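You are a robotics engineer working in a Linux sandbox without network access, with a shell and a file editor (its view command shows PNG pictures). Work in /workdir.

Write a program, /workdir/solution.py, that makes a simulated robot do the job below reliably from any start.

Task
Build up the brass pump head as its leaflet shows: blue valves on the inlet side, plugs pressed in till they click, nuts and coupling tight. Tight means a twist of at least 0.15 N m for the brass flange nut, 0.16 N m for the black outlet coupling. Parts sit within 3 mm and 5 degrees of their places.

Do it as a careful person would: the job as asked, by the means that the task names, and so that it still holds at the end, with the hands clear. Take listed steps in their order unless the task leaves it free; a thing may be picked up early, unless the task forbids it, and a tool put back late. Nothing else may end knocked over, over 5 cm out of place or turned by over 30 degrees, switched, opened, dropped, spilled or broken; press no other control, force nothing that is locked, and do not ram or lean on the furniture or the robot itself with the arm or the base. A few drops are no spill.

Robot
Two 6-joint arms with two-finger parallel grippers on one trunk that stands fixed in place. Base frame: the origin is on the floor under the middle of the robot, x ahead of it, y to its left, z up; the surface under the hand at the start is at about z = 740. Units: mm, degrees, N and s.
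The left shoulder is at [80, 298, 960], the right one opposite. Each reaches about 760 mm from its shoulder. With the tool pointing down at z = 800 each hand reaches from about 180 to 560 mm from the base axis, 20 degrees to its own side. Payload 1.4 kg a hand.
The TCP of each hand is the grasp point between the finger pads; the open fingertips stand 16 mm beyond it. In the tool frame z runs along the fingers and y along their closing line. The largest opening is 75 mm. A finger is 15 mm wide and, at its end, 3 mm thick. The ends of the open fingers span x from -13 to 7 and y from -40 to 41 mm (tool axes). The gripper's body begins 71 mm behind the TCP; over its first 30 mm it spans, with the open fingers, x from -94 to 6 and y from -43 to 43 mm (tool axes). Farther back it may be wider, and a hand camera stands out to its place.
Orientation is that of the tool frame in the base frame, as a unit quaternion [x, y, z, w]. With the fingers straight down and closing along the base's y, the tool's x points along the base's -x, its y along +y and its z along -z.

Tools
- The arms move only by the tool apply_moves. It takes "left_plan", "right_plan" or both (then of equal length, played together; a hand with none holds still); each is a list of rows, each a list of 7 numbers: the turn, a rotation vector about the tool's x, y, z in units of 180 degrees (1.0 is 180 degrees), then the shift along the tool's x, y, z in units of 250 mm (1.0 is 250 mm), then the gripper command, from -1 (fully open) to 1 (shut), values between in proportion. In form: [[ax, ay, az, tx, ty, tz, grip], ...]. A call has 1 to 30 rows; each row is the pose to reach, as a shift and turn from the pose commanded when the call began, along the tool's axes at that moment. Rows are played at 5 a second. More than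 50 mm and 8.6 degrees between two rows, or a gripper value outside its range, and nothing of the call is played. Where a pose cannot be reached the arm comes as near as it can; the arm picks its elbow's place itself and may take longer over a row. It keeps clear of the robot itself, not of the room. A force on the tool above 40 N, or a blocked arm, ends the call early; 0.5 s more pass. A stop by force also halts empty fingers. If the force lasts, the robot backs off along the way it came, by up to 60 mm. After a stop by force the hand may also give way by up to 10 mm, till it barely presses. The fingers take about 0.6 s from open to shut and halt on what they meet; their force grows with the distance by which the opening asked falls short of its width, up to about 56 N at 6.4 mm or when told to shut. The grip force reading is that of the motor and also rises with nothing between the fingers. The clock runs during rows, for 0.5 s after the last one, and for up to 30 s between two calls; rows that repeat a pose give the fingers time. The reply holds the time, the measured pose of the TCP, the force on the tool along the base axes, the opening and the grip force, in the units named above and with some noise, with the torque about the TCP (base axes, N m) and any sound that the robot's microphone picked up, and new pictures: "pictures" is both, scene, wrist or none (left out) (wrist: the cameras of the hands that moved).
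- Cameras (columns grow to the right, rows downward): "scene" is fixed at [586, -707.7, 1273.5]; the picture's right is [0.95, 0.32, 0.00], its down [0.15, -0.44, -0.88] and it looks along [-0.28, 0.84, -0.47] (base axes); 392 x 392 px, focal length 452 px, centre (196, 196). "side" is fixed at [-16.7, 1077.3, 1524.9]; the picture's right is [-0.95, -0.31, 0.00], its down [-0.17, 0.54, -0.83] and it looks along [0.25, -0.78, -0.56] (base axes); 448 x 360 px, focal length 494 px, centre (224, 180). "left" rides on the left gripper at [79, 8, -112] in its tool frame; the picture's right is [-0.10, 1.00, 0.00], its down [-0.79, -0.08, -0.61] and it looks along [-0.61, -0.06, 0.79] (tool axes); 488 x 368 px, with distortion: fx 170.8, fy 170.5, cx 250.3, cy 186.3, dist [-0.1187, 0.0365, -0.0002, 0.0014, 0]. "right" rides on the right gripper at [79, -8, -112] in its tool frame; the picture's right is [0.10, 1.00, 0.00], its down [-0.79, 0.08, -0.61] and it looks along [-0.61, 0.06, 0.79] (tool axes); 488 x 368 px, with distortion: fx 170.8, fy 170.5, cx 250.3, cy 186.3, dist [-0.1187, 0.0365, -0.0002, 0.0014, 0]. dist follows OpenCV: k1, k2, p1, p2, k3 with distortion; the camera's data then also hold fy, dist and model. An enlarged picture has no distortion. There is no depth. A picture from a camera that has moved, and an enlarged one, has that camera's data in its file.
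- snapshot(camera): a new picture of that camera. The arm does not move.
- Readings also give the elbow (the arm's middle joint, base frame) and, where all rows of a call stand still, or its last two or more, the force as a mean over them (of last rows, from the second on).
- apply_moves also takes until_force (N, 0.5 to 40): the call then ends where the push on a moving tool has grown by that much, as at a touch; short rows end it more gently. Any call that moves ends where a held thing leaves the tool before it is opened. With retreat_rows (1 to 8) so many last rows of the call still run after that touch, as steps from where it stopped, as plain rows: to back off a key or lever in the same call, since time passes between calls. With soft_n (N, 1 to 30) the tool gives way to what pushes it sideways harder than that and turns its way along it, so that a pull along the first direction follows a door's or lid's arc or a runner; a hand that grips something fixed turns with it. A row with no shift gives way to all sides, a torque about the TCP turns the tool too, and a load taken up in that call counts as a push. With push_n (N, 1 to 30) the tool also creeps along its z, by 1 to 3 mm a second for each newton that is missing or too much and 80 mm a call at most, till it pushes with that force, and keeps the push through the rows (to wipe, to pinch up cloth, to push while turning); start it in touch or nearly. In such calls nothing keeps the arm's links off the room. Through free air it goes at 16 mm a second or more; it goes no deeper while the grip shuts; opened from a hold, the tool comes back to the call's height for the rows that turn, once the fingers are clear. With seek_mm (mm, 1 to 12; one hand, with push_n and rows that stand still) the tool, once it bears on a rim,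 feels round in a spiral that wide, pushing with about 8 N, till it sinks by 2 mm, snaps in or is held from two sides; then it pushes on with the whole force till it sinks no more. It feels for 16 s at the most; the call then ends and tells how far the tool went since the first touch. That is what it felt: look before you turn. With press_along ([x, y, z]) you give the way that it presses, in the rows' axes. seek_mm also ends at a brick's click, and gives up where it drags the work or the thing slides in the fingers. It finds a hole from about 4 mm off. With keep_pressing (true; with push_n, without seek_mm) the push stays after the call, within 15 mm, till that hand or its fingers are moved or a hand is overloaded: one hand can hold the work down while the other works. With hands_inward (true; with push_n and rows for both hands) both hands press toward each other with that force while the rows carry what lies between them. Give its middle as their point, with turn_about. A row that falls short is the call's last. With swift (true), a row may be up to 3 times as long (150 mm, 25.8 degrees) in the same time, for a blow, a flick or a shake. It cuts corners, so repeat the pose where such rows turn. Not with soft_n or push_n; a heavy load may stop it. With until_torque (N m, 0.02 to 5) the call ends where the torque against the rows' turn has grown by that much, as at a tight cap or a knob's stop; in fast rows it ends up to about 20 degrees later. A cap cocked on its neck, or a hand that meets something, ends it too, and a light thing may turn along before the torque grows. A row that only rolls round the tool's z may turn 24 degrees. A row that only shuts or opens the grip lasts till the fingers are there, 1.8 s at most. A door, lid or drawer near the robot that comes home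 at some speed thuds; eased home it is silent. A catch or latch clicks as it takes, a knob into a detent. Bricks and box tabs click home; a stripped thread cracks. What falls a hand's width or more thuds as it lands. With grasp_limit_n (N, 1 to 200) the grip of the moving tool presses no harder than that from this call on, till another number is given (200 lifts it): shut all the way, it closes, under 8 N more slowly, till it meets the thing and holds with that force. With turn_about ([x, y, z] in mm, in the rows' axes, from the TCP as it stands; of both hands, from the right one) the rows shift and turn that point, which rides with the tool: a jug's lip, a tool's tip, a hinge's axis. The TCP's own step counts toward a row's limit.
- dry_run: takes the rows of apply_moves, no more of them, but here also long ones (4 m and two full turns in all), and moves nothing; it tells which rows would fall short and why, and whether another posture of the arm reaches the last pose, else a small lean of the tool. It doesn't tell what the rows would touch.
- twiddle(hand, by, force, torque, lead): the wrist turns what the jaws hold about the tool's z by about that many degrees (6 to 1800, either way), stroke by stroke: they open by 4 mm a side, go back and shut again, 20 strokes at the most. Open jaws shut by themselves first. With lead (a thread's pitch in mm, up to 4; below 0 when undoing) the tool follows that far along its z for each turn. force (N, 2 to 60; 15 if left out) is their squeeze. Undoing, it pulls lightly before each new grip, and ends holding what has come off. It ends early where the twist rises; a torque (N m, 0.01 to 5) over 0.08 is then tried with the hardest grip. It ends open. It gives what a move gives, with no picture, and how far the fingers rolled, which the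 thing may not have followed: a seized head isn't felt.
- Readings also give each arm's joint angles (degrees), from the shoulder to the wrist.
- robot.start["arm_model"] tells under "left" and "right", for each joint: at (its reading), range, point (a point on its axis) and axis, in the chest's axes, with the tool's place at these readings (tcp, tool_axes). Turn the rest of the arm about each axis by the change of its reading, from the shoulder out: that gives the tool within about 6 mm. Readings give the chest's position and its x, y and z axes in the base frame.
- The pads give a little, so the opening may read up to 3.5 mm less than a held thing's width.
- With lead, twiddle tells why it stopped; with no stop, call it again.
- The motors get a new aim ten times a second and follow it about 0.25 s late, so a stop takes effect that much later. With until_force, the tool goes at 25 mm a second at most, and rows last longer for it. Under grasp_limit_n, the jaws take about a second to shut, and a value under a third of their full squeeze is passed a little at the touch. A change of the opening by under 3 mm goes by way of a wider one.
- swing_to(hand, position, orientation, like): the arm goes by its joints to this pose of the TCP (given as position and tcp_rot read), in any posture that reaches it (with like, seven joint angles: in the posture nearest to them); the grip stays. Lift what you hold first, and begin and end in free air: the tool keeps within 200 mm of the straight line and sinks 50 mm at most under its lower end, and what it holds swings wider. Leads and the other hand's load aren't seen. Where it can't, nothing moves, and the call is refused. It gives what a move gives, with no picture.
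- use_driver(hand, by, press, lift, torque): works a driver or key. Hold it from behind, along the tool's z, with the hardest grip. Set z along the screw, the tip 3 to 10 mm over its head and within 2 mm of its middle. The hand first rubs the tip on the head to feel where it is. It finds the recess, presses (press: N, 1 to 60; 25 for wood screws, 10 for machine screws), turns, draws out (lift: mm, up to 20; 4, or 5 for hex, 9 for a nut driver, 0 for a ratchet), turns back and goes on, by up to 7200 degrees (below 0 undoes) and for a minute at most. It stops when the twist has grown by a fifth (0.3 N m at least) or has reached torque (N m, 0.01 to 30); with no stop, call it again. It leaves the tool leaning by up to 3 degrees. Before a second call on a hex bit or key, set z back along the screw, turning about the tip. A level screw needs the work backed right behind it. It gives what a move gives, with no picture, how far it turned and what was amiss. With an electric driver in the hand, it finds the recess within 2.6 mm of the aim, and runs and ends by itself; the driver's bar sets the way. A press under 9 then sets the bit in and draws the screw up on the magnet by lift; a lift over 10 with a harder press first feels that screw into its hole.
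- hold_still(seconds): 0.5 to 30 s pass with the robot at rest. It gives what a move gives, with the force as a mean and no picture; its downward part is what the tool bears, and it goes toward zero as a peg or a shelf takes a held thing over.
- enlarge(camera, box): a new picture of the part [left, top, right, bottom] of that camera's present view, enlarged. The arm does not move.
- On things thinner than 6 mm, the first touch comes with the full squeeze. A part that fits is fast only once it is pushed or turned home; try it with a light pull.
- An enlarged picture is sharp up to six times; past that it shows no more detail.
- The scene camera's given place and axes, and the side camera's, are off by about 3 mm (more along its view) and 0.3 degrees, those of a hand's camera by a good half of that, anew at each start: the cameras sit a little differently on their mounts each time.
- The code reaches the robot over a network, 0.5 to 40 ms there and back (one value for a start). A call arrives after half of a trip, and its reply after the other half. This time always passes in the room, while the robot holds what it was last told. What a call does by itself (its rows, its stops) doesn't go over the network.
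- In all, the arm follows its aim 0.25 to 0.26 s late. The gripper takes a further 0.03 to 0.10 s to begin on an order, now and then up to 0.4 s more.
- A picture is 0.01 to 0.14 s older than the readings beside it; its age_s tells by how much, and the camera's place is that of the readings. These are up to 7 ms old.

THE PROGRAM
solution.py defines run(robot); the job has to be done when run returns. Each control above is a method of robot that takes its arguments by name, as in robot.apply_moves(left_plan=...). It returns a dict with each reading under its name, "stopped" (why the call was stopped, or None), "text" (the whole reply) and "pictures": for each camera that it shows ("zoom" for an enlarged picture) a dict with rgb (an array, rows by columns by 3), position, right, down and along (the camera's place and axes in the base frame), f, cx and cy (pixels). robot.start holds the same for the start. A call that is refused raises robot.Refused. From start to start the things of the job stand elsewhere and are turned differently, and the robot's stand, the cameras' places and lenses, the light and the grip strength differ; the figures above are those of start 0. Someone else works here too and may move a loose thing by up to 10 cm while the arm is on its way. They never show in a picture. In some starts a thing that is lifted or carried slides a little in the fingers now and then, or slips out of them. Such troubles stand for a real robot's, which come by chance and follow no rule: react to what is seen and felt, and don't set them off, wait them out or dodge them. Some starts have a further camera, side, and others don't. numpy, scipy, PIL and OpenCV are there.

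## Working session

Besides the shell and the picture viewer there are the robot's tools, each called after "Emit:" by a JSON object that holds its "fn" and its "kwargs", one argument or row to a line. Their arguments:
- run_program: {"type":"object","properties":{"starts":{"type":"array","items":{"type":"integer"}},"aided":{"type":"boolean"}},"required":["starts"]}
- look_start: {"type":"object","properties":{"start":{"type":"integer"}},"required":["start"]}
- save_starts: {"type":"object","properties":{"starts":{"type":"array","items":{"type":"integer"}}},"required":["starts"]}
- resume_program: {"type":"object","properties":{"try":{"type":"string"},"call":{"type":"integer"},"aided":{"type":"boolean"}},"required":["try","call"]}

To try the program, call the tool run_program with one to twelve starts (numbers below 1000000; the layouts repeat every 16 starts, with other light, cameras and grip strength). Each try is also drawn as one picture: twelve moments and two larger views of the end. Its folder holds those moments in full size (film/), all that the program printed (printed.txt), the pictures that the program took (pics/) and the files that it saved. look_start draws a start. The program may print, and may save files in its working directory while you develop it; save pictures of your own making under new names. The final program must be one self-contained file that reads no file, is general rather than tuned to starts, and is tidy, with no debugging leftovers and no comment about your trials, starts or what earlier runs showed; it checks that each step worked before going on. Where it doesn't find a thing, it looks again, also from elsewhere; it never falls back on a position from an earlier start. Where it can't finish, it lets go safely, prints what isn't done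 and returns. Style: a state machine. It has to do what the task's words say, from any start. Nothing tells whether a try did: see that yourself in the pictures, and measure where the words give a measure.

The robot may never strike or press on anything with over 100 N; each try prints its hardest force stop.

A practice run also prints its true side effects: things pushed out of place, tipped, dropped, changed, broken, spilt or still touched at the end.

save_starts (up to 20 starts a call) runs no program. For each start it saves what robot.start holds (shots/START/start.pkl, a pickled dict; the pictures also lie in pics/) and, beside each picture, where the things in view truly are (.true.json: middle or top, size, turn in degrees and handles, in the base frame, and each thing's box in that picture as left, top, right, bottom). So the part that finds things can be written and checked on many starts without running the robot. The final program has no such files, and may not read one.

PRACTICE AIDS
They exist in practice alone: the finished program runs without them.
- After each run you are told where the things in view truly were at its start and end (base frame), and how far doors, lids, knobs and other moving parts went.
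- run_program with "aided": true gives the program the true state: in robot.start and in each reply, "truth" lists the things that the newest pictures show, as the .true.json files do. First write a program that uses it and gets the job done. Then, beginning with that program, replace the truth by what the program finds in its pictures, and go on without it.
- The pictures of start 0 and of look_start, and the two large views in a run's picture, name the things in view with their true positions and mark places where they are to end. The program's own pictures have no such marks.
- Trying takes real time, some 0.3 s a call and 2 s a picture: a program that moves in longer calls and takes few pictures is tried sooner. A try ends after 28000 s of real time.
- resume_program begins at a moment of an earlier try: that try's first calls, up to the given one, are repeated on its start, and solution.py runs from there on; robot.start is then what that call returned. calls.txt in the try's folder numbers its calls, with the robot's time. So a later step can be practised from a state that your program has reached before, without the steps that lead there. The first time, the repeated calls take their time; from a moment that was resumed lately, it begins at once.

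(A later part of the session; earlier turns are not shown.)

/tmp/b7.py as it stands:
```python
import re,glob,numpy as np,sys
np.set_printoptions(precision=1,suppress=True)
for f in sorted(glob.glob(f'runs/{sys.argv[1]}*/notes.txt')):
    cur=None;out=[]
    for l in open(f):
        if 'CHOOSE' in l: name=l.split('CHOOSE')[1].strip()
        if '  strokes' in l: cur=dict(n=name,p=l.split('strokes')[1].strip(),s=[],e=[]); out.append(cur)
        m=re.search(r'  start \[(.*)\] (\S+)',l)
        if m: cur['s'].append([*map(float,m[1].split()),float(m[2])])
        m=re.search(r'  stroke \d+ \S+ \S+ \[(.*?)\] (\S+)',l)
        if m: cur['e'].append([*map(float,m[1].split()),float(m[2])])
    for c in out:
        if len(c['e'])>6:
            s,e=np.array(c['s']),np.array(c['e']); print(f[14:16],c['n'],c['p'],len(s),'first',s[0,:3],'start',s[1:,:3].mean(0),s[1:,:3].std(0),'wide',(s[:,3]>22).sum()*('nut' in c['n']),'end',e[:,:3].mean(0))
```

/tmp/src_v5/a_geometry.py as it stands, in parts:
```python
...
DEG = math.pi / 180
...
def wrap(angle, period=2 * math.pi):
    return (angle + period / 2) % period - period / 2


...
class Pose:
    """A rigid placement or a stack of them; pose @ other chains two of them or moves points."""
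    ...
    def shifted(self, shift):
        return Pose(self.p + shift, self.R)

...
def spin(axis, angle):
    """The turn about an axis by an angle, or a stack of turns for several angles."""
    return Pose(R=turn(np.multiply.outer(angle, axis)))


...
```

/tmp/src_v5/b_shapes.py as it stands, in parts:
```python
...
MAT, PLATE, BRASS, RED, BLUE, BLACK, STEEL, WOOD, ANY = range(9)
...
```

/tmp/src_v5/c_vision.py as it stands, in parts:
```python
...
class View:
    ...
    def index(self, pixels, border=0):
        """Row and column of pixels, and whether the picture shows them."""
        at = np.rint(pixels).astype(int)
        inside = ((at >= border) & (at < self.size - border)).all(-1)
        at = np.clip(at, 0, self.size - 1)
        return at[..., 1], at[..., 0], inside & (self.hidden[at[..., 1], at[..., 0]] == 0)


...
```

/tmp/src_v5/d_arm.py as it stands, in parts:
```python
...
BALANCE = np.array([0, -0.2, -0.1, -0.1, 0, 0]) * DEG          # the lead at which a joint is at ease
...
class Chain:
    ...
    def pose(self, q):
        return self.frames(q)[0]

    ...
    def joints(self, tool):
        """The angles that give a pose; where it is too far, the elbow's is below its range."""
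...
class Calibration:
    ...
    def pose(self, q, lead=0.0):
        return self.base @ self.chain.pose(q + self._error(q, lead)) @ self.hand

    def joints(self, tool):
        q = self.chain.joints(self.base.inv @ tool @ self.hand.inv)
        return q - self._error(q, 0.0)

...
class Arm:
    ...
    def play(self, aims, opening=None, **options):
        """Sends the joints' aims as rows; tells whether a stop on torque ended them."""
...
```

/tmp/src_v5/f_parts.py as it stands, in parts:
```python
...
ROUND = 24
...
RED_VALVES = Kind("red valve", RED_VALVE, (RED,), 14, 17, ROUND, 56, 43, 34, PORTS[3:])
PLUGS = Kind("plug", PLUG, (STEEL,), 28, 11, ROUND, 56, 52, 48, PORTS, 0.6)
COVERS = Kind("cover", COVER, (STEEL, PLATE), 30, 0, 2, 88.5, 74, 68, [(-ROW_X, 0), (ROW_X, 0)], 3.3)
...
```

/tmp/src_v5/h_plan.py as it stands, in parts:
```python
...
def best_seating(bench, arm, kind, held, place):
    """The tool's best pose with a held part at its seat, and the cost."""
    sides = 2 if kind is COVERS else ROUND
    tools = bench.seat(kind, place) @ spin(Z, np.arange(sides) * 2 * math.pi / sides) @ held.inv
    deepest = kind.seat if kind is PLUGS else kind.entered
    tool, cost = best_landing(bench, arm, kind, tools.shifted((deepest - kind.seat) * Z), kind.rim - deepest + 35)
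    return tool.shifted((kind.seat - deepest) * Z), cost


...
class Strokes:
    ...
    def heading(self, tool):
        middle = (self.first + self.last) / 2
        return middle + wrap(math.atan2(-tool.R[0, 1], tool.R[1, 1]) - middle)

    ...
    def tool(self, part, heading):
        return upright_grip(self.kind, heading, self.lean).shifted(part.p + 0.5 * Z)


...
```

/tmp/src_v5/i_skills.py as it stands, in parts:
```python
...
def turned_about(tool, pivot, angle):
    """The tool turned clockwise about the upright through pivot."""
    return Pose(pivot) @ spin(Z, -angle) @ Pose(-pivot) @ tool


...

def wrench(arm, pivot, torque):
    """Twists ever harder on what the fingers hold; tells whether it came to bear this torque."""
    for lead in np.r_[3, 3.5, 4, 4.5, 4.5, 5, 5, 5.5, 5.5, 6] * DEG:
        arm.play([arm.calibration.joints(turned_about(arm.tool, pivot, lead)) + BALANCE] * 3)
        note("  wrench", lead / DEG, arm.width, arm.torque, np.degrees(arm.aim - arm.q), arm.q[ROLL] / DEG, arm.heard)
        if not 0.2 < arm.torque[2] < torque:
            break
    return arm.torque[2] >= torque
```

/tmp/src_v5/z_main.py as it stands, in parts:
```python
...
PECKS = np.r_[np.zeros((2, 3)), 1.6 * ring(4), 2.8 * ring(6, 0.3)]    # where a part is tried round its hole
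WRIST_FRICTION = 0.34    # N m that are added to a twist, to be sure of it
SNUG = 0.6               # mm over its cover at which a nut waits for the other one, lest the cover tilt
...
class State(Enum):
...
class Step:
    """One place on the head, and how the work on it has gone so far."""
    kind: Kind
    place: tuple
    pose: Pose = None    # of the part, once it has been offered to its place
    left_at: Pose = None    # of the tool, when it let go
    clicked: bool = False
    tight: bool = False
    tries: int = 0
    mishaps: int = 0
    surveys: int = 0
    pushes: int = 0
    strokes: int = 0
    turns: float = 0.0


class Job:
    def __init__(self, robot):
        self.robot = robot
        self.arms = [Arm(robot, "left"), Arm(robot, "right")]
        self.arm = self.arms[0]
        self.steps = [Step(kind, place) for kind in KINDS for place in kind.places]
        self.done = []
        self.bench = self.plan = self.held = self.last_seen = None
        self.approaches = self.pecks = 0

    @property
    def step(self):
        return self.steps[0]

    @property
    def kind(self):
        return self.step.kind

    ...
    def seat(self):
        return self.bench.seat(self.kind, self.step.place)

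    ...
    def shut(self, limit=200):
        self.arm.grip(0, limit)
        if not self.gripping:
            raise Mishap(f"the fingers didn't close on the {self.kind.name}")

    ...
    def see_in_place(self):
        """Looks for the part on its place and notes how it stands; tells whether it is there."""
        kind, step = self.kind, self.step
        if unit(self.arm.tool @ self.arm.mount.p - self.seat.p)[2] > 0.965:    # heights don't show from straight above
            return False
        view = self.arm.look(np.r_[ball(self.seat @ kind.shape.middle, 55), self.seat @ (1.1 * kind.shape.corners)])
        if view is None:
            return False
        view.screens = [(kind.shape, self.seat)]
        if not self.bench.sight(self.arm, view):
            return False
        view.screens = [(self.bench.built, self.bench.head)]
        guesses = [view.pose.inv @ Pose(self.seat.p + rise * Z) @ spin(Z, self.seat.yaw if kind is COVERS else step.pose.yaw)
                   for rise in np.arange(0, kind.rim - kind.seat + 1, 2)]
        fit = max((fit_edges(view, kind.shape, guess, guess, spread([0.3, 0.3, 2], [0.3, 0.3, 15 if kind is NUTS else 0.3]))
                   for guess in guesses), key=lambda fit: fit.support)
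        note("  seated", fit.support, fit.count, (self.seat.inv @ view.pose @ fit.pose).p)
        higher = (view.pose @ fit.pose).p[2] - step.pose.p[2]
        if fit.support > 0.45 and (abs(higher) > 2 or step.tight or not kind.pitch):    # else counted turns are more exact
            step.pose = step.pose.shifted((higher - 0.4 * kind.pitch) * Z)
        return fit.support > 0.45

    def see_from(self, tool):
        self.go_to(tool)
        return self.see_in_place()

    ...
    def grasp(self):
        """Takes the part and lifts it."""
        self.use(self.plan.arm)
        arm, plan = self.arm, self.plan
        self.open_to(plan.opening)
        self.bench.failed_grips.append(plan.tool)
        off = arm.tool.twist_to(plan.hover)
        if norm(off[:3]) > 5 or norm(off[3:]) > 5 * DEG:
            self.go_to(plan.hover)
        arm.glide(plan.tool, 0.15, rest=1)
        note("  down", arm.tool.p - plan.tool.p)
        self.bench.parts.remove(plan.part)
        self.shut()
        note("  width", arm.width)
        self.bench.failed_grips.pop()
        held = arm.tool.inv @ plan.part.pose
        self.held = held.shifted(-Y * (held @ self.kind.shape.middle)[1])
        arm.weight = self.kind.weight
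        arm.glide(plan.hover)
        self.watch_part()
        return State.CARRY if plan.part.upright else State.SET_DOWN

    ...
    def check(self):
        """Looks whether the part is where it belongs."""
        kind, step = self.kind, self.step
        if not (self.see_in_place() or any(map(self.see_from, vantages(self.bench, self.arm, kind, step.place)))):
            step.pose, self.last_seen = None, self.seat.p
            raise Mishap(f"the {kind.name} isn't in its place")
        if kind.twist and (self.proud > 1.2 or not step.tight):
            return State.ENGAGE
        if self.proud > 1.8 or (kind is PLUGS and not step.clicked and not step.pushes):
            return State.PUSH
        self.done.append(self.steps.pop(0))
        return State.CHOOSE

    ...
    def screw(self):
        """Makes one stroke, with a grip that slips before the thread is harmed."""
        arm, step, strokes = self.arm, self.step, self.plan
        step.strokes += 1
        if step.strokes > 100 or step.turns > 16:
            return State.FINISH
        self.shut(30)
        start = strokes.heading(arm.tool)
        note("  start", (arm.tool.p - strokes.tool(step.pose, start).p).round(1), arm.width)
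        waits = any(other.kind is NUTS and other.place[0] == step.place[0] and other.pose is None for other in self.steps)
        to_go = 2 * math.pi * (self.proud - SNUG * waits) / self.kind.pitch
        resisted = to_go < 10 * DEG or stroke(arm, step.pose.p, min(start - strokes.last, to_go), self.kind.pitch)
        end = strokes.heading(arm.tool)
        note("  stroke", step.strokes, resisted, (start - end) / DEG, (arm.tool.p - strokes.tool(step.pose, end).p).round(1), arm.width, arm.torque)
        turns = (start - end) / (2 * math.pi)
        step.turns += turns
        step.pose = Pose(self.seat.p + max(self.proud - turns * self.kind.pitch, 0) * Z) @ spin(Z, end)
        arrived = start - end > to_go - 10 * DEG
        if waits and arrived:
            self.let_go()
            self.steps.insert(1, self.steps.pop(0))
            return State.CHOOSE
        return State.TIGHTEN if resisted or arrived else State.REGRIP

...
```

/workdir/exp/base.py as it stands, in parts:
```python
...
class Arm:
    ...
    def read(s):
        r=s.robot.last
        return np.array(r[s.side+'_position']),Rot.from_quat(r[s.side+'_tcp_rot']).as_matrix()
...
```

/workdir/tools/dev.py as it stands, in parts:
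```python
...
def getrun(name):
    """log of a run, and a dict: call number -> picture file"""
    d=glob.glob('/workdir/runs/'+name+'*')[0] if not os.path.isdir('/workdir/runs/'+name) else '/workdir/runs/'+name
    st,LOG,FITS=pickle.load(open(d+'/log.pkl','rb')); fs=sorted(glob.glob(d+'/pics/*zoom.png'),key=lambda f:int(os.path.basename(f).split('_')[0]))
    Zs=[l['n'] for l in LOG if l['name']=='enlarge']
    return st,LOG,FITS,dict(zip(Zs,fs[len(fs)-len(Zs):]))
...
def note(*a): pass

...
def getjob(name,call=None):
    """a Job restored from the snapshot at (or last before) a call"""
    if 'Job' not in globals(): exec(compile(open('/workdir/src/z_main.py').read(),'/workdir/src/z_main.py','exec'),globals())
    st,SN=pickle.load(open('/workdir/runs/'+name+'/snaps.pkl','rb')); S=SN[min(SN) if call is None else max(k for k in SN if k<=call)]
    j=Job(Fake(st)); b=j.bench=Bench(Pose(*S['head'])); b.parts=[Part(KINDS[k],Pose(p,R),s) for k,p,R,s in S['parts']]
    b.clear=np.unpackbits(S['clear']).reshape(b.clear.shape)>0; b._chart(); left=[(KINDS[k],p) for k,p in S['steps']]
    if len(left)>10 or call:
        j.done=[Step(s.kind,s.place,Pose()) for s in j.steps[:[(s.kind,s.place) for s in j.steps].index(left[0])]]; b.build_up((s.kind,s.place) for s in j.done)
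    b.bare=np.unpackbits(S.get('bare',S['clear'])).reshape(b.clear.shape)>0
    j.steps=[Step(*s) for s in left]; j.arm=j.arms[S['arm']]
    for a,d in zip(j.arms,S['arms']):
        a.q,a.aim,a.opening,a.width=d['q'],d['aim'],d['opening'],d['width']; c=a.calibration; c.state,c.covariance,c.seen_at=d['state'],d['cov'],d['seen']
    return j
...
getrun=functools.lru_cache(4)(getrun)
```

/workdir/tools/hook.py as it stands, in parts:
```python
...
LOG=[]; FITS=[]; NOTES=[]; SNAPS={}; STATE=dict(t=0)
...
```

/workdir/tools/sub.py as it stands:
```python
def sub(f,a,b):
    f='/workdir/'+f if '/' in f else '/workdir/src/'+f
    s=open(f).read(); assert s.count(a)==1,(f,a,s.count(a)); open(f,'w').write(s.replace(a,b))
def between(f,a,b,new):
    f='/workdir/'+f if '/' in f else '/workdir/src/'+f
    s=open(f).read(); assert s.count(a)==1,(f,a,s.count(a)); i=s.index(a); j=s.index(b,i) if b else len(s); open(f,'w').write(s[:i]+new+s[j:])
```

```bash
cd /workdir && awk '/CHOOSE nut/{c++} c>=1' runs/020_start71/notes.txt | grep -v "trim\|held 0\|slid" | cut -c1-130 | sed -n 10,150p
```

```text
[380 528s]   sight 0.70 766 [0.27 -1.42 -0.02]
[385 536s]   peck 0 [1.08 -1.14 -5.57] [-0.24 0.62] 0.00 -5.57
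[388 539s]   seated 0.72 164 [-0.07 0.11 7.31]
[388 539s] ENGAGE
[388 539s]   strokes right [20. 108.25 -71.75] 4.65
[391 544s]   seated 0.74 172 [-0.32 0.08 7.6]
[394 548s]   start [-1.1 1.1 -1.4] 18.50
[396 554s]   stroke 1 False 145.08 [3.1 1.1 -1.8] 18.50 [0.03 -0.02 0.1]
[401 563s]   start [-1.1 -1.8 0.] 18.30
[403 570s]   stroke 2 False 180.87 [2.8 0. -0.2] 18.30 [0. 0.05 0.08]
[407 578s]   start [-1.7 -0.4 1.8] 18.30
[409 584s]   stroke 3 False 178.76 [3.4 -0.2 1.2] 18.10 [0.04 0.14 0.08]
[413 594s]   start [-1.1 -2.4 -0.1] 18.30
[415 601s]   stroke 4 False 179.40 [3. 0.3 -0.7] 18.30 [-0.02 0.26 0.08]
[419 610s]   start [-1.8 0.4 1.] 18.30
[421 618s]   stroke 5 False 179.80 [3.1 -0.1 0.4] 18.10 [0.01 0.2 0.06]
[425 626s]   seated 0.77 177 [-0.34 -0.08 4.63]
[427 628s]   start [-1.1 -0.5 0.4] 18.10
[429 635s]   stroke 6 False 179.93 [2.7 -0.3 -0.2] 18.10 [-0.03 0.21 0.1]
[433 643s]   start [-1.5 0. 0.6] 18.50
[435 649s]   stroke 7 False 179.49 [3. -0.8 0.1] 18.10 [-0.01 0.24 0.1]
[440 658s]   start [-1.4 -0.6 0.2] 18.10
[442 664s]   stroke 8 False 180.51 [3.1 -0.6 -0.4] 18.10 [-0.05 0.17 0.08]
[445 672s]   start [-1.2 -0.6 0.6] 18.30
[447 678s]   stroke 9 False 179.17 [3.7 -1.2 -0.2] 18.10 [-0.05 0.2 0.09]
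[451 688s]   start [-1.1 -0.9 1.2] 18.30
[453 696s]   stroke 10 False 180.78 [2.7 -0.4 0.4] 18.10 [-0.01 0.19 0.12]
[457 704s]   seated 0.74 175 [-0.42 -0.14 1.51]
[459 705s]   start [-1.3 -0.4 1.3] 18.10
[461 713s]   stroke 11 False 178.81 [3.1 -1.2 0.6] 18.10 [-0.01 0.22 0.07]
[465 722s]   start [-1.4 0.4 1.6] 18.10
[466 724s]   stroke 12 False 42.90 [-0.2 2.4 1.1] 18.10 [0.03 -0.1 0.1]
[469 728s] CHOOSE nut (-27.0, 76.0)
[469 728s]   plan right 5.92 [3. 64. 70. -2. 13. 7.] lean 50
[469 728s] APPROACH
[472 731s]   identify nut 0.76 [687.2 -305.1 746.8] tilt 0 heading -14
[472 731s]   plan right 5.51 [3. 64. 69. -1. 13. 7.] lean 50
[472 731s] GRASP
[473 735s]   down [1.8 -0.05 1.62]
[474 736s]   width 17.80
[476 738s] CARRY
[480 743s]   sight 0.61 303 [0.36 -1.22 0.02]
[483 748s]   peck 0 [1.71 -0.91 -5.65] [-0.55 -0.59] 0.00 -5.65
[486 751s]   seated 0.77 140 [0.15 -0.1 7.39]
[486 751s] ENGAGE
[486 751s]   strokes left [30. 27.63 -92.37] 5.65
[490 762s]   sight 0.68 324 [-1.01 4.94 -0.75]
[490 762s]   seated 0.74 168 [-0.08 0.09 6.82]
[492 765s]   start [-1.1 0.6 -11.3] 21.00
[494 770s]   stroke 1 False 120.48 [2.3 0.1 -12.8] 21.00 [0.06 0.12 0.12]
[498 778s]   start [0.7 1.4 -2.3] 18.30
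[500 782s]   stroke 2 False 119.84 [2.3 -3.2 -3.7] 18.30 [0.07 0.13 0.11]
[504 790s]   start [0.6 0.7 1.2] 18.30
[506 795s]   stroke 3 False 120.13 [1.8 -2.8 -0.5] 18.10 [0.06 0.1 0.11]
[510 803s]   start [0.9 0.8 0.3] 18.10
[512 808s]   stroke 4 False 121.32 [2.3 -3.8 -0.9] 18.10 [0.03 0.08 0.1]
[516 815s]   start [2.2 2.8 -0.5] 18.10
[518 820s]   stroke 5 False 118.98 [2.5 -4.9 -1.3] 18.10 [0.03 0.09 0.11]
[522 826s]   seated 0.78 170 [-0.19 0.26 4.99]
[524 828s]   start [2.7 0.6 2.7] 18.10
[526 832s]   stroke 6 False 120.18 [1. -3.5 1.1] 18.10 [0.05 0.08 0.14]
[531 840s]   start [2. 0.9 1.3] 18.10
[533 845s]   stroke 7 False 120.18 [1.5 -3.2 -0.2] 18.10 [0.07 0.08 0.1]
[537 853s]   start [1.3 0.1 -0.7] 18.10
[539 858s]   stroke 8 False 120.22 [1.7 -2.8 -2.1] 18.10 [0.03 0.1 0.08]
[543 865s]   start [1.8 0.7 -0.6] 18.30
[545 870s]   stroke 9 False 121.01 [1. -3.6 -1.7] 18.10 [0.05 0.09 0.12]
[549 878s] MISHAP the fingers didn't close on the nut
[549 878s] RECOVER
[552 881s]   sight 0.68 344 [-2.08 0.6 -1.03]
[552 881s]   seated 0.74 171 [0.06 0.01 3.25]
[552 881s] ENGAGE
[552 881s]   strokes left [30. 22.63 -97.37] 5.39
[554 883s]   seated 0.74 167 [-0.21 0.22 3.35]
[556 886s]   start [-0.2 0.7 -6.4] 18.50
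[558 892s]   stroke 11 False 123.63 [2.5 -2.3 -7.6] 18.30 [0.09 0.25 0.14]
[563 900s]   start [1.5 2.6 0.2] 18.10
[565 904s]   stroke 12 False 119.99 [2.3 -4.4 -0.9] 18.10 [0.09 0.12 0.09]
[569 912s]   start [1.7 2.3 2.] 17.80
[571 917s]   stroke 13 False 120.06 [2.2 -4.8 0.9] 17.80 [0.11 0.11 0.09]
[577 926s]   start [1.9 2.4 1.3] 17.80
[579 931s]   stroke 14 False 120.17 [2.4 -5.3 0.1] 17.80 [0.08 0.16 0.12]
[583 938s]   start [0.5 1.4 0.7] 18.10
[585 943s]   stroke 15 False 120.08 [2. -3.6 -0.5] 18.10 [0.1 0.13 0.12]
[589 949s]   sight 0.67 307 [1.09 -0.24 0.53]
[589 949s]   seated 0.76 164 [-0.22 0.35 1.26]
[592 952s]   start [2.2 0.7 -1.5] 18.10
[594 957s]   stroke 16 False 120.03 [1.2 -4. -2.9] 18.10 [0.11 0.1 0.12]
[599 964s]   start [1. 0.4 0.6] 18.10
[601 969s]   stroke 17 False 120.23 [1.1 -3.1 -0.6] 18.10 [0.05 0.15 0.12]
[605 977s]   start [2.4 1.3 1.1] 18.10
[607 981s]   stroke 18 False 120.02 [0.8 -4.3 0.2] 18.10 [0.07 0.13 0.09]
[611 989s]   start [1.2 0.5 1.3] 18.10
[613 994s]   stroke 19 False 111.81 [1.1 -3.4 0.] 18.10 [0.05 0.08 0.1]
[613 994s] TIGHTEN
[616 996s]   TW 76.00 2160.04 3.00 17.80 0.14 
[617 997s]   TW 76.00 2161.96 3.50 17.80 0.11 
[618 998s]   TW 76.00 2164.63 4.00 17.80 0.13 
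[619 999s]   TW 76.00 2167.96 4.50 17.80 0.13 
[626 1008s]   start [1.4 1. 2.1] 18.10
[626 1008s]   stroke 20 True 0.00 [1.4 1. 2.1] 18.10 [-0.12 -0.11 0.03]
[626 1008s] TIGHTEN
[628 1009s]   TW 76.00 2169.67 3.00 17.80 0.10 
[629 1010s]   TW 76.00 2171.36 3.50 17.80 0.16 
[630 1011s]   TW 76.00 2173.95 4.00 17.80 0.18 
[631 1012s]   TW 76.00 2176.96 4.50 17.80 0.15 
[632 1013s]   TW 76.00 2180.14 5.00 17.80 0.11 
[633 1014s]   TW 76.00 2183.87 5.50 17.80 0.13 
[634 1015s]   TW 76.00 2188.13 6.00 17.80 0.14 
[635 1016s]   TW 76.00 2192.45 6 17.80 0.21 
[636 1017s]   TW 76.00 2196.59 6 17.80 0.19 
[637 1018s]   TW 76.00 2200.55 6 17.80 0.23 
[638 1019s]   TW 76.00 2204.55 6 17.80 0.25 
[639 1020s]   TW 76.00 2208.13 6 17.80 0.27 
[640 1021s]   TW 76.00 2211.55 6 17.80 0.29 
[641 1022s]   TW 76.00 2214.81 6 17.80 0.37 
[642 1023s]   TW 76.00 2217.79 6 17.80 0.38 
[643 1024s]   TW 76.00 2220.56 6 17.80 0.43 
[644 1024s]   TW 76.00 2223.25 6 17.80 0.52 
[649 1028s]   seated 0.70 157 [0.1 0.06 0.19]
[649 1028s] CHOOSE nut (-27.0, -76.0)
[649 1028s] ENGAGE
[649 1028s]   strokes right [20. 108.25 -71.75] 4.97
[654 1040s]   seated 0.69 181 [-0.03 0.01 0.65]
[657 1043s]   start [-0.6 1.6 -2.8] 20.80
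[659 1048s]   stroke 13 False 136.20 [2.9 -0.3 -3.5] 20.80 [0.01 0.22 0.19]
[663 1058s]   start [-1. -0.4 3.4] 18.30
[664 1060s]   stroke 14 False 36.91 [-0.7 1.1 2.8] 18.10 [0.04 -0.05 0.27]
[664 1060s] TIGHTEN
[667 1062s]   TW -76.00 2159.67 3.00 17.80 0.31 
[668 1063s]   TW -76.00 2161.31 3.50 17.80 0.32 
[669 1064s]   TW -76.00 2163.08 4.00 18.10 0.33 
[670 1065s]   TW -76.00 2165.25 4.50 18.10 0.32 
[671 1066s]   TW -76.00 2167.92 5.00 17.80 0.30 
[672 1067s]   TW -76.00 2171.01 5.50 18.10 0.33 
[673 1068s]   TW -76.00 2174.31 6.00 18.10 0.34 
[674 1069s]   TW -76.00 2177.54 6 18.10 0.37 
[675 1070s]   TW -76.00 2180.15 6 18.10 0.58 
[680 1073s]   seated 0.72 163 [-0.06 -0.09 0.38]
[680 1073s] CHOOSE
[680 1073s] ENGAGE
```

```bash
cd /workdir && cat > /tmp/d3.py <<'E'
from dev import *
run=sys.argv[1]; st,LOG,FITS,FF=getrun(run)
for rg in sys.argv[2:]:
    a,b=map(int,rg.split('-'))
    for l in LOG[a-1:b]:
        r=l['rep']; ks=[k for k in l['kw'] if k.endswith('plan')]
        if not ks: print(l['n'],l['name']); continue
        s=ks[0][:-5]; P=np.array(l['kw'][ks[0]])
        print(l['n'],r['t'],s,len(P),'last',(P[-1]*([180]*3+[250]*3+[1])).round(1),{k:v for k,v in l['kw'].items() if k!=ks[0]},r[s+'_position'],r[s+'_joint angles'],r[s+'_width'],r[s+'_finger_force'],r[s+'_wrist_force'],r['stopped'])
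E
./py /tmp/d3.py 020_start71 487-494 545-556 653-658
```

```text
487 756.5 right 20 last [  38.7   39.4   76.4  255.5 -251.2 -473.3    0.2] {} [219.1, -490.6, 997.0] [-50.4, -0.4, 0.0, 100.4, 74.7, 89.9, 1.0] 29.0 0.1 [3.7, -4.3, 2.6] None
488 swing_to
489 761.6 left 19 last [  11.6  -25.7   15.1  199.6 -554.    97.3    0. ] {} [525.9, -10.8, 885.7] [37.7, 61.6, 0.0, 34.4, 66.6, 117.0, 67.9] 36.1 0.0 [-11.5, 8.5, -1.3] None
490 enlarge
491 764.1 left 8 last [-1.1  2.6  0.6 26.4  5.9 30.8  0. ] {} [517.5, -4.9, 840.2] [37.6, 62.8, 0.0, 41.5, 62.0, 116.5, 68.2] 36.1 0.0 [-6.4, 5.5, -1.1] None
492 765.4 left 1 last [-0.1 -0.2  0.5 -0.7  0.8  0.2  1. ] {'grasp_limit_n': 30} [520.6, -8.4, 844.5] [37.7, 63.0, 0.0, 40.3, 62.0, 116.3, 68.3] 21.0 30.0 [3.9, -4.2, 2.2] None
493 767.7 left 9 last [26.7  2.2 51.9  5.  21.4 13.5  1. ] {'until_torque': 0.2} [517.3, 4.2, 845.4] [33.4, 46.0, 0.0, 74.3, 27.1, 94.3, 9.5] 21.0 29.7 [1.8, -2.5, 7.4] None
494 770.1 left 9 last [ 30.7  -0.4  56.5 -10.2  12.8  -2.    1. ] {'until_torque': 0.2} [526.8, 14.0, 843.3] [27.4, 56.8, 0.0, 53.1, 51.3, 64.4, -56.5] 21.0 30.1 [-10.3, 4.0, -0.1] None
545 870.1 left 9 last [31.3  0.4 56.  -9.  10.2 -2.7  1. ] {'until_torque': 0.2} [526.7, 10.4, 851.2] [27.4, 56.8, 0.0, 51.4, 52.7, 63.0, -56.9] 18.1 30.0 [-11.5, 4.7, 0.5] None
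546 870.8 left 1 last [ -2.3  -1.1   0.3 -10.7   5.8  -7.9   1. ] {} [527.0, 10.1, 851.9] [27.4, 56.8, 0.0, 51.2, 53.0, 62.9, -57.3] 18.1 30.4 [-12.8, 5.1, -0.1] None
547 871.8 left 1 last [ 0.  0.  0.  0.  0.  0. -0.] {'grasp_limit_n': 200} [527.2, 10.0, 852.8] [27.4, 56.9, 0.0, 51.0, 53.0, 62.9, -57.3] 39.1 0.1 [-11.1, 3.7, -0.6] None
548 876.1 left 19 last [ -60.1   -0.8 -104.9  -12.4   -8.8   13.6   -0. ] {} [522.5, -8.2, 854.2] [37.5, 60.3, 0.0, 43.6, 59.3, 116.0, 66.3] 39.1 0.0 [-9.7, 9.3, -1.3] None
549 877.7 left 1 last [ 1.5  0.2  0.1 -5.7 -3.3 -5.6  1. ] {'grasp_limit_n': 30} [523.2, -7.0, 859.1] [37.4, 60.4, 0.0, 42.4, 60.4, 116.4, 66.7] 0.0 0.1 [0.2, -0.4, 0.4] None
550 879.3 left 5 last [ -1.2   0.2  -0.1 -18.2   1.6 -22.2   1. ] {} [526.9, -6.4, 889.0] [37.2, 63.0, 0.0, 30.7, 69.3, 116.4, 66.6] 0.0 0.0 [-8.4, 6.4, -0.8] None
551 880.6 left 1 last [ 0.7 -0.3 -0.4 -2.9 -3.2 -3.3  0. ] {'grasp_limit_n': 200} [525.0, -4.7, 883.9] [37.2, 63.2, 0.0, 31.2, 69.4, 116.4, 66.6] 38.0 0.1 [-6.6, 4.7, -2.4] None
552 enlarge
553 882.6 left 4 last [  1.5  -1.4  -1.1  -2.8  -5.2 -12.9   0. ] {} [522.4, -7.4, 881.5] [37.5, 61.9, 0.0, 34.4, 67.5, 116.5, 67.0] 38.0 0.1 [10.7, -8.0, 1.4] None
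554 enlarge
555 885.0 left 7 last [-0.3  0.1  1.4 13.3  6.  27.   0. ] {} [522.1, -5.7, 848.5] [37.4, 61.4, 0.0, 42.7, 60.1, 116.4, 66.4] 38.0 0.0 [9.1, -7.6, -0.8] None
556 886.5 left 1 last [-0.7  0.9  0.5  7.7  2.3  8.2  1. ] {'grasp_limit_n': 30} [522.2, -7.2, 847.6] [37.5, 61.4, 0.0, 42.8, 59.7, 116.3, 66.5] 18.5 24.3 [6.3, -5.5, 1.0] None
653 1039.6 right 20 last [ -26.2   -9.1 -120.8   83.8  464.4  136.6   -0. ] {} [528.8, -142.0, 865.9] [17.5, 48.3, 0.0, 61.3, 57.8, 74.9, -52.5] 38.9 0.1 [-10.5, -2.5, -1.2] None
654 enlarge
655 1041.9 right 7 last [-0.7  1.6  2.7 23.6  5.  31.8 -0. ] {} [530.4, -143.3, 834.3] [17.3, 50.4, 0.0, 64.8, 52.6, 75.0, -52.1] 38.9 0.0 [0.7, 0.4, 2.6] None
656 1042.7 right 1 last [ 0.5 -0.5 -0.7 -5.2 -0.1 -5.1  1. ] {'grasp_limit_n': 30} [530.8, -142.6, 834.6] [17.4, 50.4, 0.0, 64.8, 52.5, 74.9, -52.1] 23.9 0.2 [-1.2, -0.3, 0.5] None
657 1043.4 right 1 last [ 0.  -0.  -0.1 -0.4  0.1 -0.1  1. ] {'grasp_limit_n': 30} [531.3, -142.7, 834.8] [17.4, 50.4, 0.0, 64.9, 52.3, 75.1, -52.0] 20.8 31.1 [3.5, -0.2, 3.4] None
658 1046.0 right 10 last [22.3  3.5 61.9  5.1  5.8  6.2  1. ] {'until_torque': 0.2} [528.2, -143.0, 834.1] [19.3, 47.8, 0.0, 70.1, 44.0, 95.1, 10.6] 20.8 30.4 [-8.6, -4.4, 1.1] None
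```

```bash
cd /workdir && for s in 80 83 88 93 94; do echo "== $s"; grep "  TW" runs/020_start$s/notes.txt | awk '$7>19.3{printf "%s %s %s w%s t%s; ",$1,$5,$6,$7,$8}'; echo; grep "  start" runs/020_start$s/notes.txt | sed 's/[][]//g' | awk '{printf "%s%s ",$6,($7>19.5?"*":"")}'; echo; done; python3 /tmp/b7.py 020 | head -30
```

```text
== 80
[554 2172.86 3.00 w19.80 t0.43; [555 2173.00 3.50 w19.80 t0.53; [556 2173.06 4.00 w19.80 t0.61; [557 2173.09 4.50 w19.80 t0.70; 
1.1 -1.5 -1.3 -1.1 -1.9 -0.7 -1.1 -1. -1.7 -0.4 -0.5 -0.6 0.5 -0.9 -0.5 -0.6 0. 0.7 -1.2 -0.4 -0.7 -0.4 -0.9 -1.1 -0.6 0.2 -1. 0.5 1. 
== 83

-0.1 -1. -0.5 -0.6 -0.3 -0.4 -1.3 -0.3 -0.4 0.1 -0.5 -0.5 0.1 0.7 0.8 0. 2.5 1.7 -2.4 -2.6 -1.8 -1.3 -1.7 -1.7 -2.3 -0.2 -1.3 0.7 0.1 
== 88

-0.7 1.2 0.8 0.9 0.8 1.2 1.7 1.5 1.3 1.6 2. 0.4 2.3 0.4 0.9 2.2 2.2 1.2 2.5 1.9 2.1 1. 0.8 1.3 2.2 2.5 1.7 1.4 2.1 0.8 4.2 1.5 0.9 1.1 1.2 -1.6 -1.3 -2.9 -1.7 -1.2 0.3 1.7 1.2 0.5 1. 1.2 1.4 -0.8 6.3 -3.9 0.9 -0.4 
== 93

0.7 -0.4 -1.1 -0.9 -1.9 -1.5 -1.6 -1.1 -1.9 -1.3 -0.3 -1.3 -0.4 -1.6 -1.4 -1.2 -2.4 -1.5 -2. -2.5 -1.8 -1.4 -2.1 -1.7 -3.4 -0.2 -2.2 -0.5 -0.2 
== 94

0.6 -0.9 -1.4* -2.1* -1.7* -2.7* -1.9* -1.7* -2.4* -2.1* -2.5* -1.2* -0.8 -1.5 -1.2 -1.2 -1.6 -2.1 -1.5 -2.5 -1.6 -1.1 -0.8 -1.5 -1.2 1.2 -0.1 0.1 -0.1 0. -0.2 1.1 
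71 nut (-27.0, -76.0) right [20. 108.25 -71.75] 4.65 12 first [-1.1  1.1 -1.4] start [-1.3 -0.6  0.8] [0.2 0.8 0.6] wide 0 end [ 2.8 -0.1  0. ]
71 nut (-27.0, 76.0) left [30. 27.63 -92.37] 5.65 9 first [ -1.1   0.6 -11.3] start [1.5 1.  0.2] [0.7 0.8 1.4] wide 0 end [ 1.8 -3.1 -2.5]
71 nut (-27.0, 76.0) left [30. 22.63 -97.37] 5.39 10 first [-0.2  0.7 -6.4] start [1.5 1.4 0.9] [0.6 0.8 1. ] wide 0 end [ 1.7 -3.4 -0.9]
80 nut (-27.0, -76.0) right [10. 128.25 -51.75] 3.78 12 first [ 1.4 -0.6  1.1] start [ 0.9 -0.  -1.1] [0.4 0.6 0.5] wide 0 end [ 0.7  0.7 -1.4]
80 nut (-27.0, 76.0) left [0. 68.1 -111.9] 3.91 13 first [ 0.6 -0.4  0.5] start [ 0.8 -1.  -0.5] [0.3 0.6 0.5] wide 0 end [ 0.1  1.7 -1.1]
83 nut (-27.0, -76.0) right [0. 110.95 -69.05] 3.58 12 first [ 2.3  0.1 -0.1] start [ 2.4 -0.6 -0.5] [0.3 0.3 0.4] wide 0 end [-1.6  0.3 -1.1]
83 nut (-27.0, 76.0) right [10. 138.95 -41.05] 3.87 13 first [ 2.1 -0.7  0.1] start [ 1.2  1.3 -0.7] [0.5 0.4 1.7] wide 0 end [-1.3 -1.3 -1. ]
88 nut (-27.0, -76.0) left [40. 1.46 -58.54] 7.09 34 first [-1.5 -2.3 -0.7] start [ 1.  -1.9  1.5] [0.8 0.5 0.8] wide 0 end [ 0.3 -1.7  0.8]
88 nut (-27.0, 76.0) left [10. 72.04 -107.96] 4.16 13 first [ 1.4 -0.5  1.2] start [ 0.9 -0.  -0.1] [0.3 0.8 1.5] wide 0 end [ 1.1 -1.4 -0.5]
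93 nut (-27.0, -76.0) right [0. 107.87 -72.13] 3.56 12 first [ 0.9 -0.7  0.7] start [ 1.3 -0.6 -1.2] [0.3 0.7 0.5] wide 0 end [-1.   1.  -1.7]
93 nut (-27.0, 76.0) right [0. 143.29 -36.71] 3.68 13 first [ 2.2 -2.6 -0.4] start [ 2.3  0.1 -1.9] [0.7 0.5 0.6] wide 0 end [-1.8  0.6 -2.4]
94 nut (-27.0, -76.0) right [0. 123.73 -56.27] 3.66 12 first [ 0.8 -1.6  0.6] start [ 0.9 -1.2 -1.9] [0.6 0.8 0.5] wide 0 end [-2.3  2.2 -2.8]
94 nut (-27.0, 76.0) left [0. 63.78 -116.22] 3.89 13 first [-1.1 -0.3 -0.8] start [-0.4  0.5 -1.5] [0.3 0.4 0.4] wide 0 end [-0.5 -0.8 -2.2]
```

```bash
cd /workdir && cat > /tmp/e1.py <<'E'
from sub import *
between('src/i_skills.py','def wrench(arm','    return arm.torque[2] >= torque','XXXX') if 0 else None
s=open('src/i_skills.py').read(); i=s.index('def wrench(')
s=s[:i]+'''def wrench(arm, pivot, angle, torque):
    """Turns what the fingers hold in small steps, by an angle at most; tells whether it came to bear this torque."""
    lead = 3 * DEG
    for _ in range(80):
        before = arm.tool
        arm.play([arm.calibration.joints(turned_about(before, pivot, lead)) + BALANCE] * 2)
        note("  TW", angle / DEG, lead / DEG, arm.width, arm.torque[2], arm.tool.p[2] - pivot[2])
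        angle -= wrap(before.yaw - arm.tool.yaw)
        lead = min(lead + 0.5 * DEG, 6 * DEG)
        if arm.torque[2] >= torque or angle < 0:
            break
    return arm.torque[2] >= torque
'''
open('src/i_skills.py','w').write(s)
M='src/z_main.py'
sub(M,'WRIST_FRICTION = 0.34    # N m','WRIST_FRICTION = 0.38    # N m')
sub(M,'''    tight: bool = False
''','''    tight: int = 0    # how often it has borne its twist
''')
sub(M,'''        if fit.support > 0.45 and (abs(higher) > 2 or step.tight or not kind.pitch):    # else counted turns are more exact
            step.pose = step.pose.shifted((higher - 0.4 * kind.pitch) * Z)
''','''        if fit.support > 0.45 and (abs(higher) > 2 or not kind.pitch):    # else counted turns are more exact
            step.pose = step.pose.shifted(higher * Z)
''')
sub(M,"higher = (view.pose @ fit.pose).p[2] - step.pose.p[2]\n","higher = (view.pose @ fit.pose).p[2] - step.pose.p[2] - 0.4 * kind.pitch\n")
sub(M,"if kind.twist and (self.proud > 1.2 or not step.tight):","if kind.twist and (not step.tight or self.proud > 0.7 * step.tight):")
sub(M,'''        if self.proud > 1.8 or (kind is PLUGS''','''        if self.proud > 1.8 + kind.pitch or (kind is PLUGS''')
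sub(M,'''        end = strokes.heading(arm.tool)
        note("  stroke", step.strokes, resisted, (start - end) / DEG, (arm.tool.p - strokes.tool(step.pose, end).p).round(1), arm.width, arm.torque)
        turns = (start - end) / (2 * math.pi)
        step.turns += turns
        step.pose = Pose(self.seat.p + max(self.proud - turns * self.kind.pitch, 0) * Z) @ spin(Z, end)
        arrived = start - end > to_go - 10 * DEG
''','''        arrived = self.count_turn(start) > to_go - 10 * DEG
        note("  stroke", step.strokes, resisted, step.turns * 360, (arm.tool.p - strokes.tool(step.pose, step.pose.yaw).p).round(1), arm.width, arm.torque)
''')
sub(M,'''    def see_from(self, tool):''','''    def count_turn(self, start):
        """Notes how far the part has been screwed on since the hand had this heading, and gives that angle."""
        end = self.plan.heading(self.arm.tool)
        turns = (start - end) / (2 * math.pi)
        self.step.turns += turns
        self.step.pose = Pose(self.seat.p + max(self.proud - turns * self.kind.pitch, 0) * Z) @ spin(Z, end)
        return start - end

    def see_from(self, tool):''')
sub(M,'''        self.shut()
        self.step.tight = wrench(self.arm, self.step.pose.p, self.kind.twist + WRIST_FRICTION)
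        self.arm.play([self.arm.q + BALANCE])
        if not self.step.tight:
            return State.REGRIP
''','''        arm = self.arm
        self.shut()
        start = self.plan.heading(arm.tool)
        tight = wrench(arm, self.step.pose.p, start - self.plan.last, self.kind.twist + WRIST_FRICTION)
        arm.play([arm.q + BALANCE])
        self.count_turn(start)
        note("  tight", tight, self.step.turns * 360, self.proud)
        if not tight:
            return State.REGRIP
        self.step.tight += 1
''')
sub('src/h_plan.py','shifted(part.p + 0.5 * Z)','shifted(part.p + 1.1 * Z)')
sub('src/h_plan.py','deepest = kind.seat if kind is PLUGS','deepest = kind.seat - 1.5 if kind is PLUGS')
sub('src/f_parts.py','(STEEL,), 28, 11, ROUND','(STEEL,), 28, 11.5, ROUND')
E
./py /tmp/e1.py; grep -n "def yaw" -A3 src/a_geometry.py; python3 tools/build.py
```

```text
79:    def yaw(self):
80-        return np.arctan2(self.R[..., 1, 0] - self.R[..., 0, 1], self.R[..., 0, 0] + self.R[..., 1, 1])
81-
82-    @property
built [] 2165
```

```bash
cd /workdir && cat > /tmp/e2.py <<'E'
from sub import *
sub('src/i_skills.py','angle -= wrap(before.yaw - arm.tool.yaw)','angle += (arm.tool @ before.inv).yaw')
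E
./py /tmp/e2.py; python3 tools/build.py; nproc
```

```text
built [] 2165
2
```

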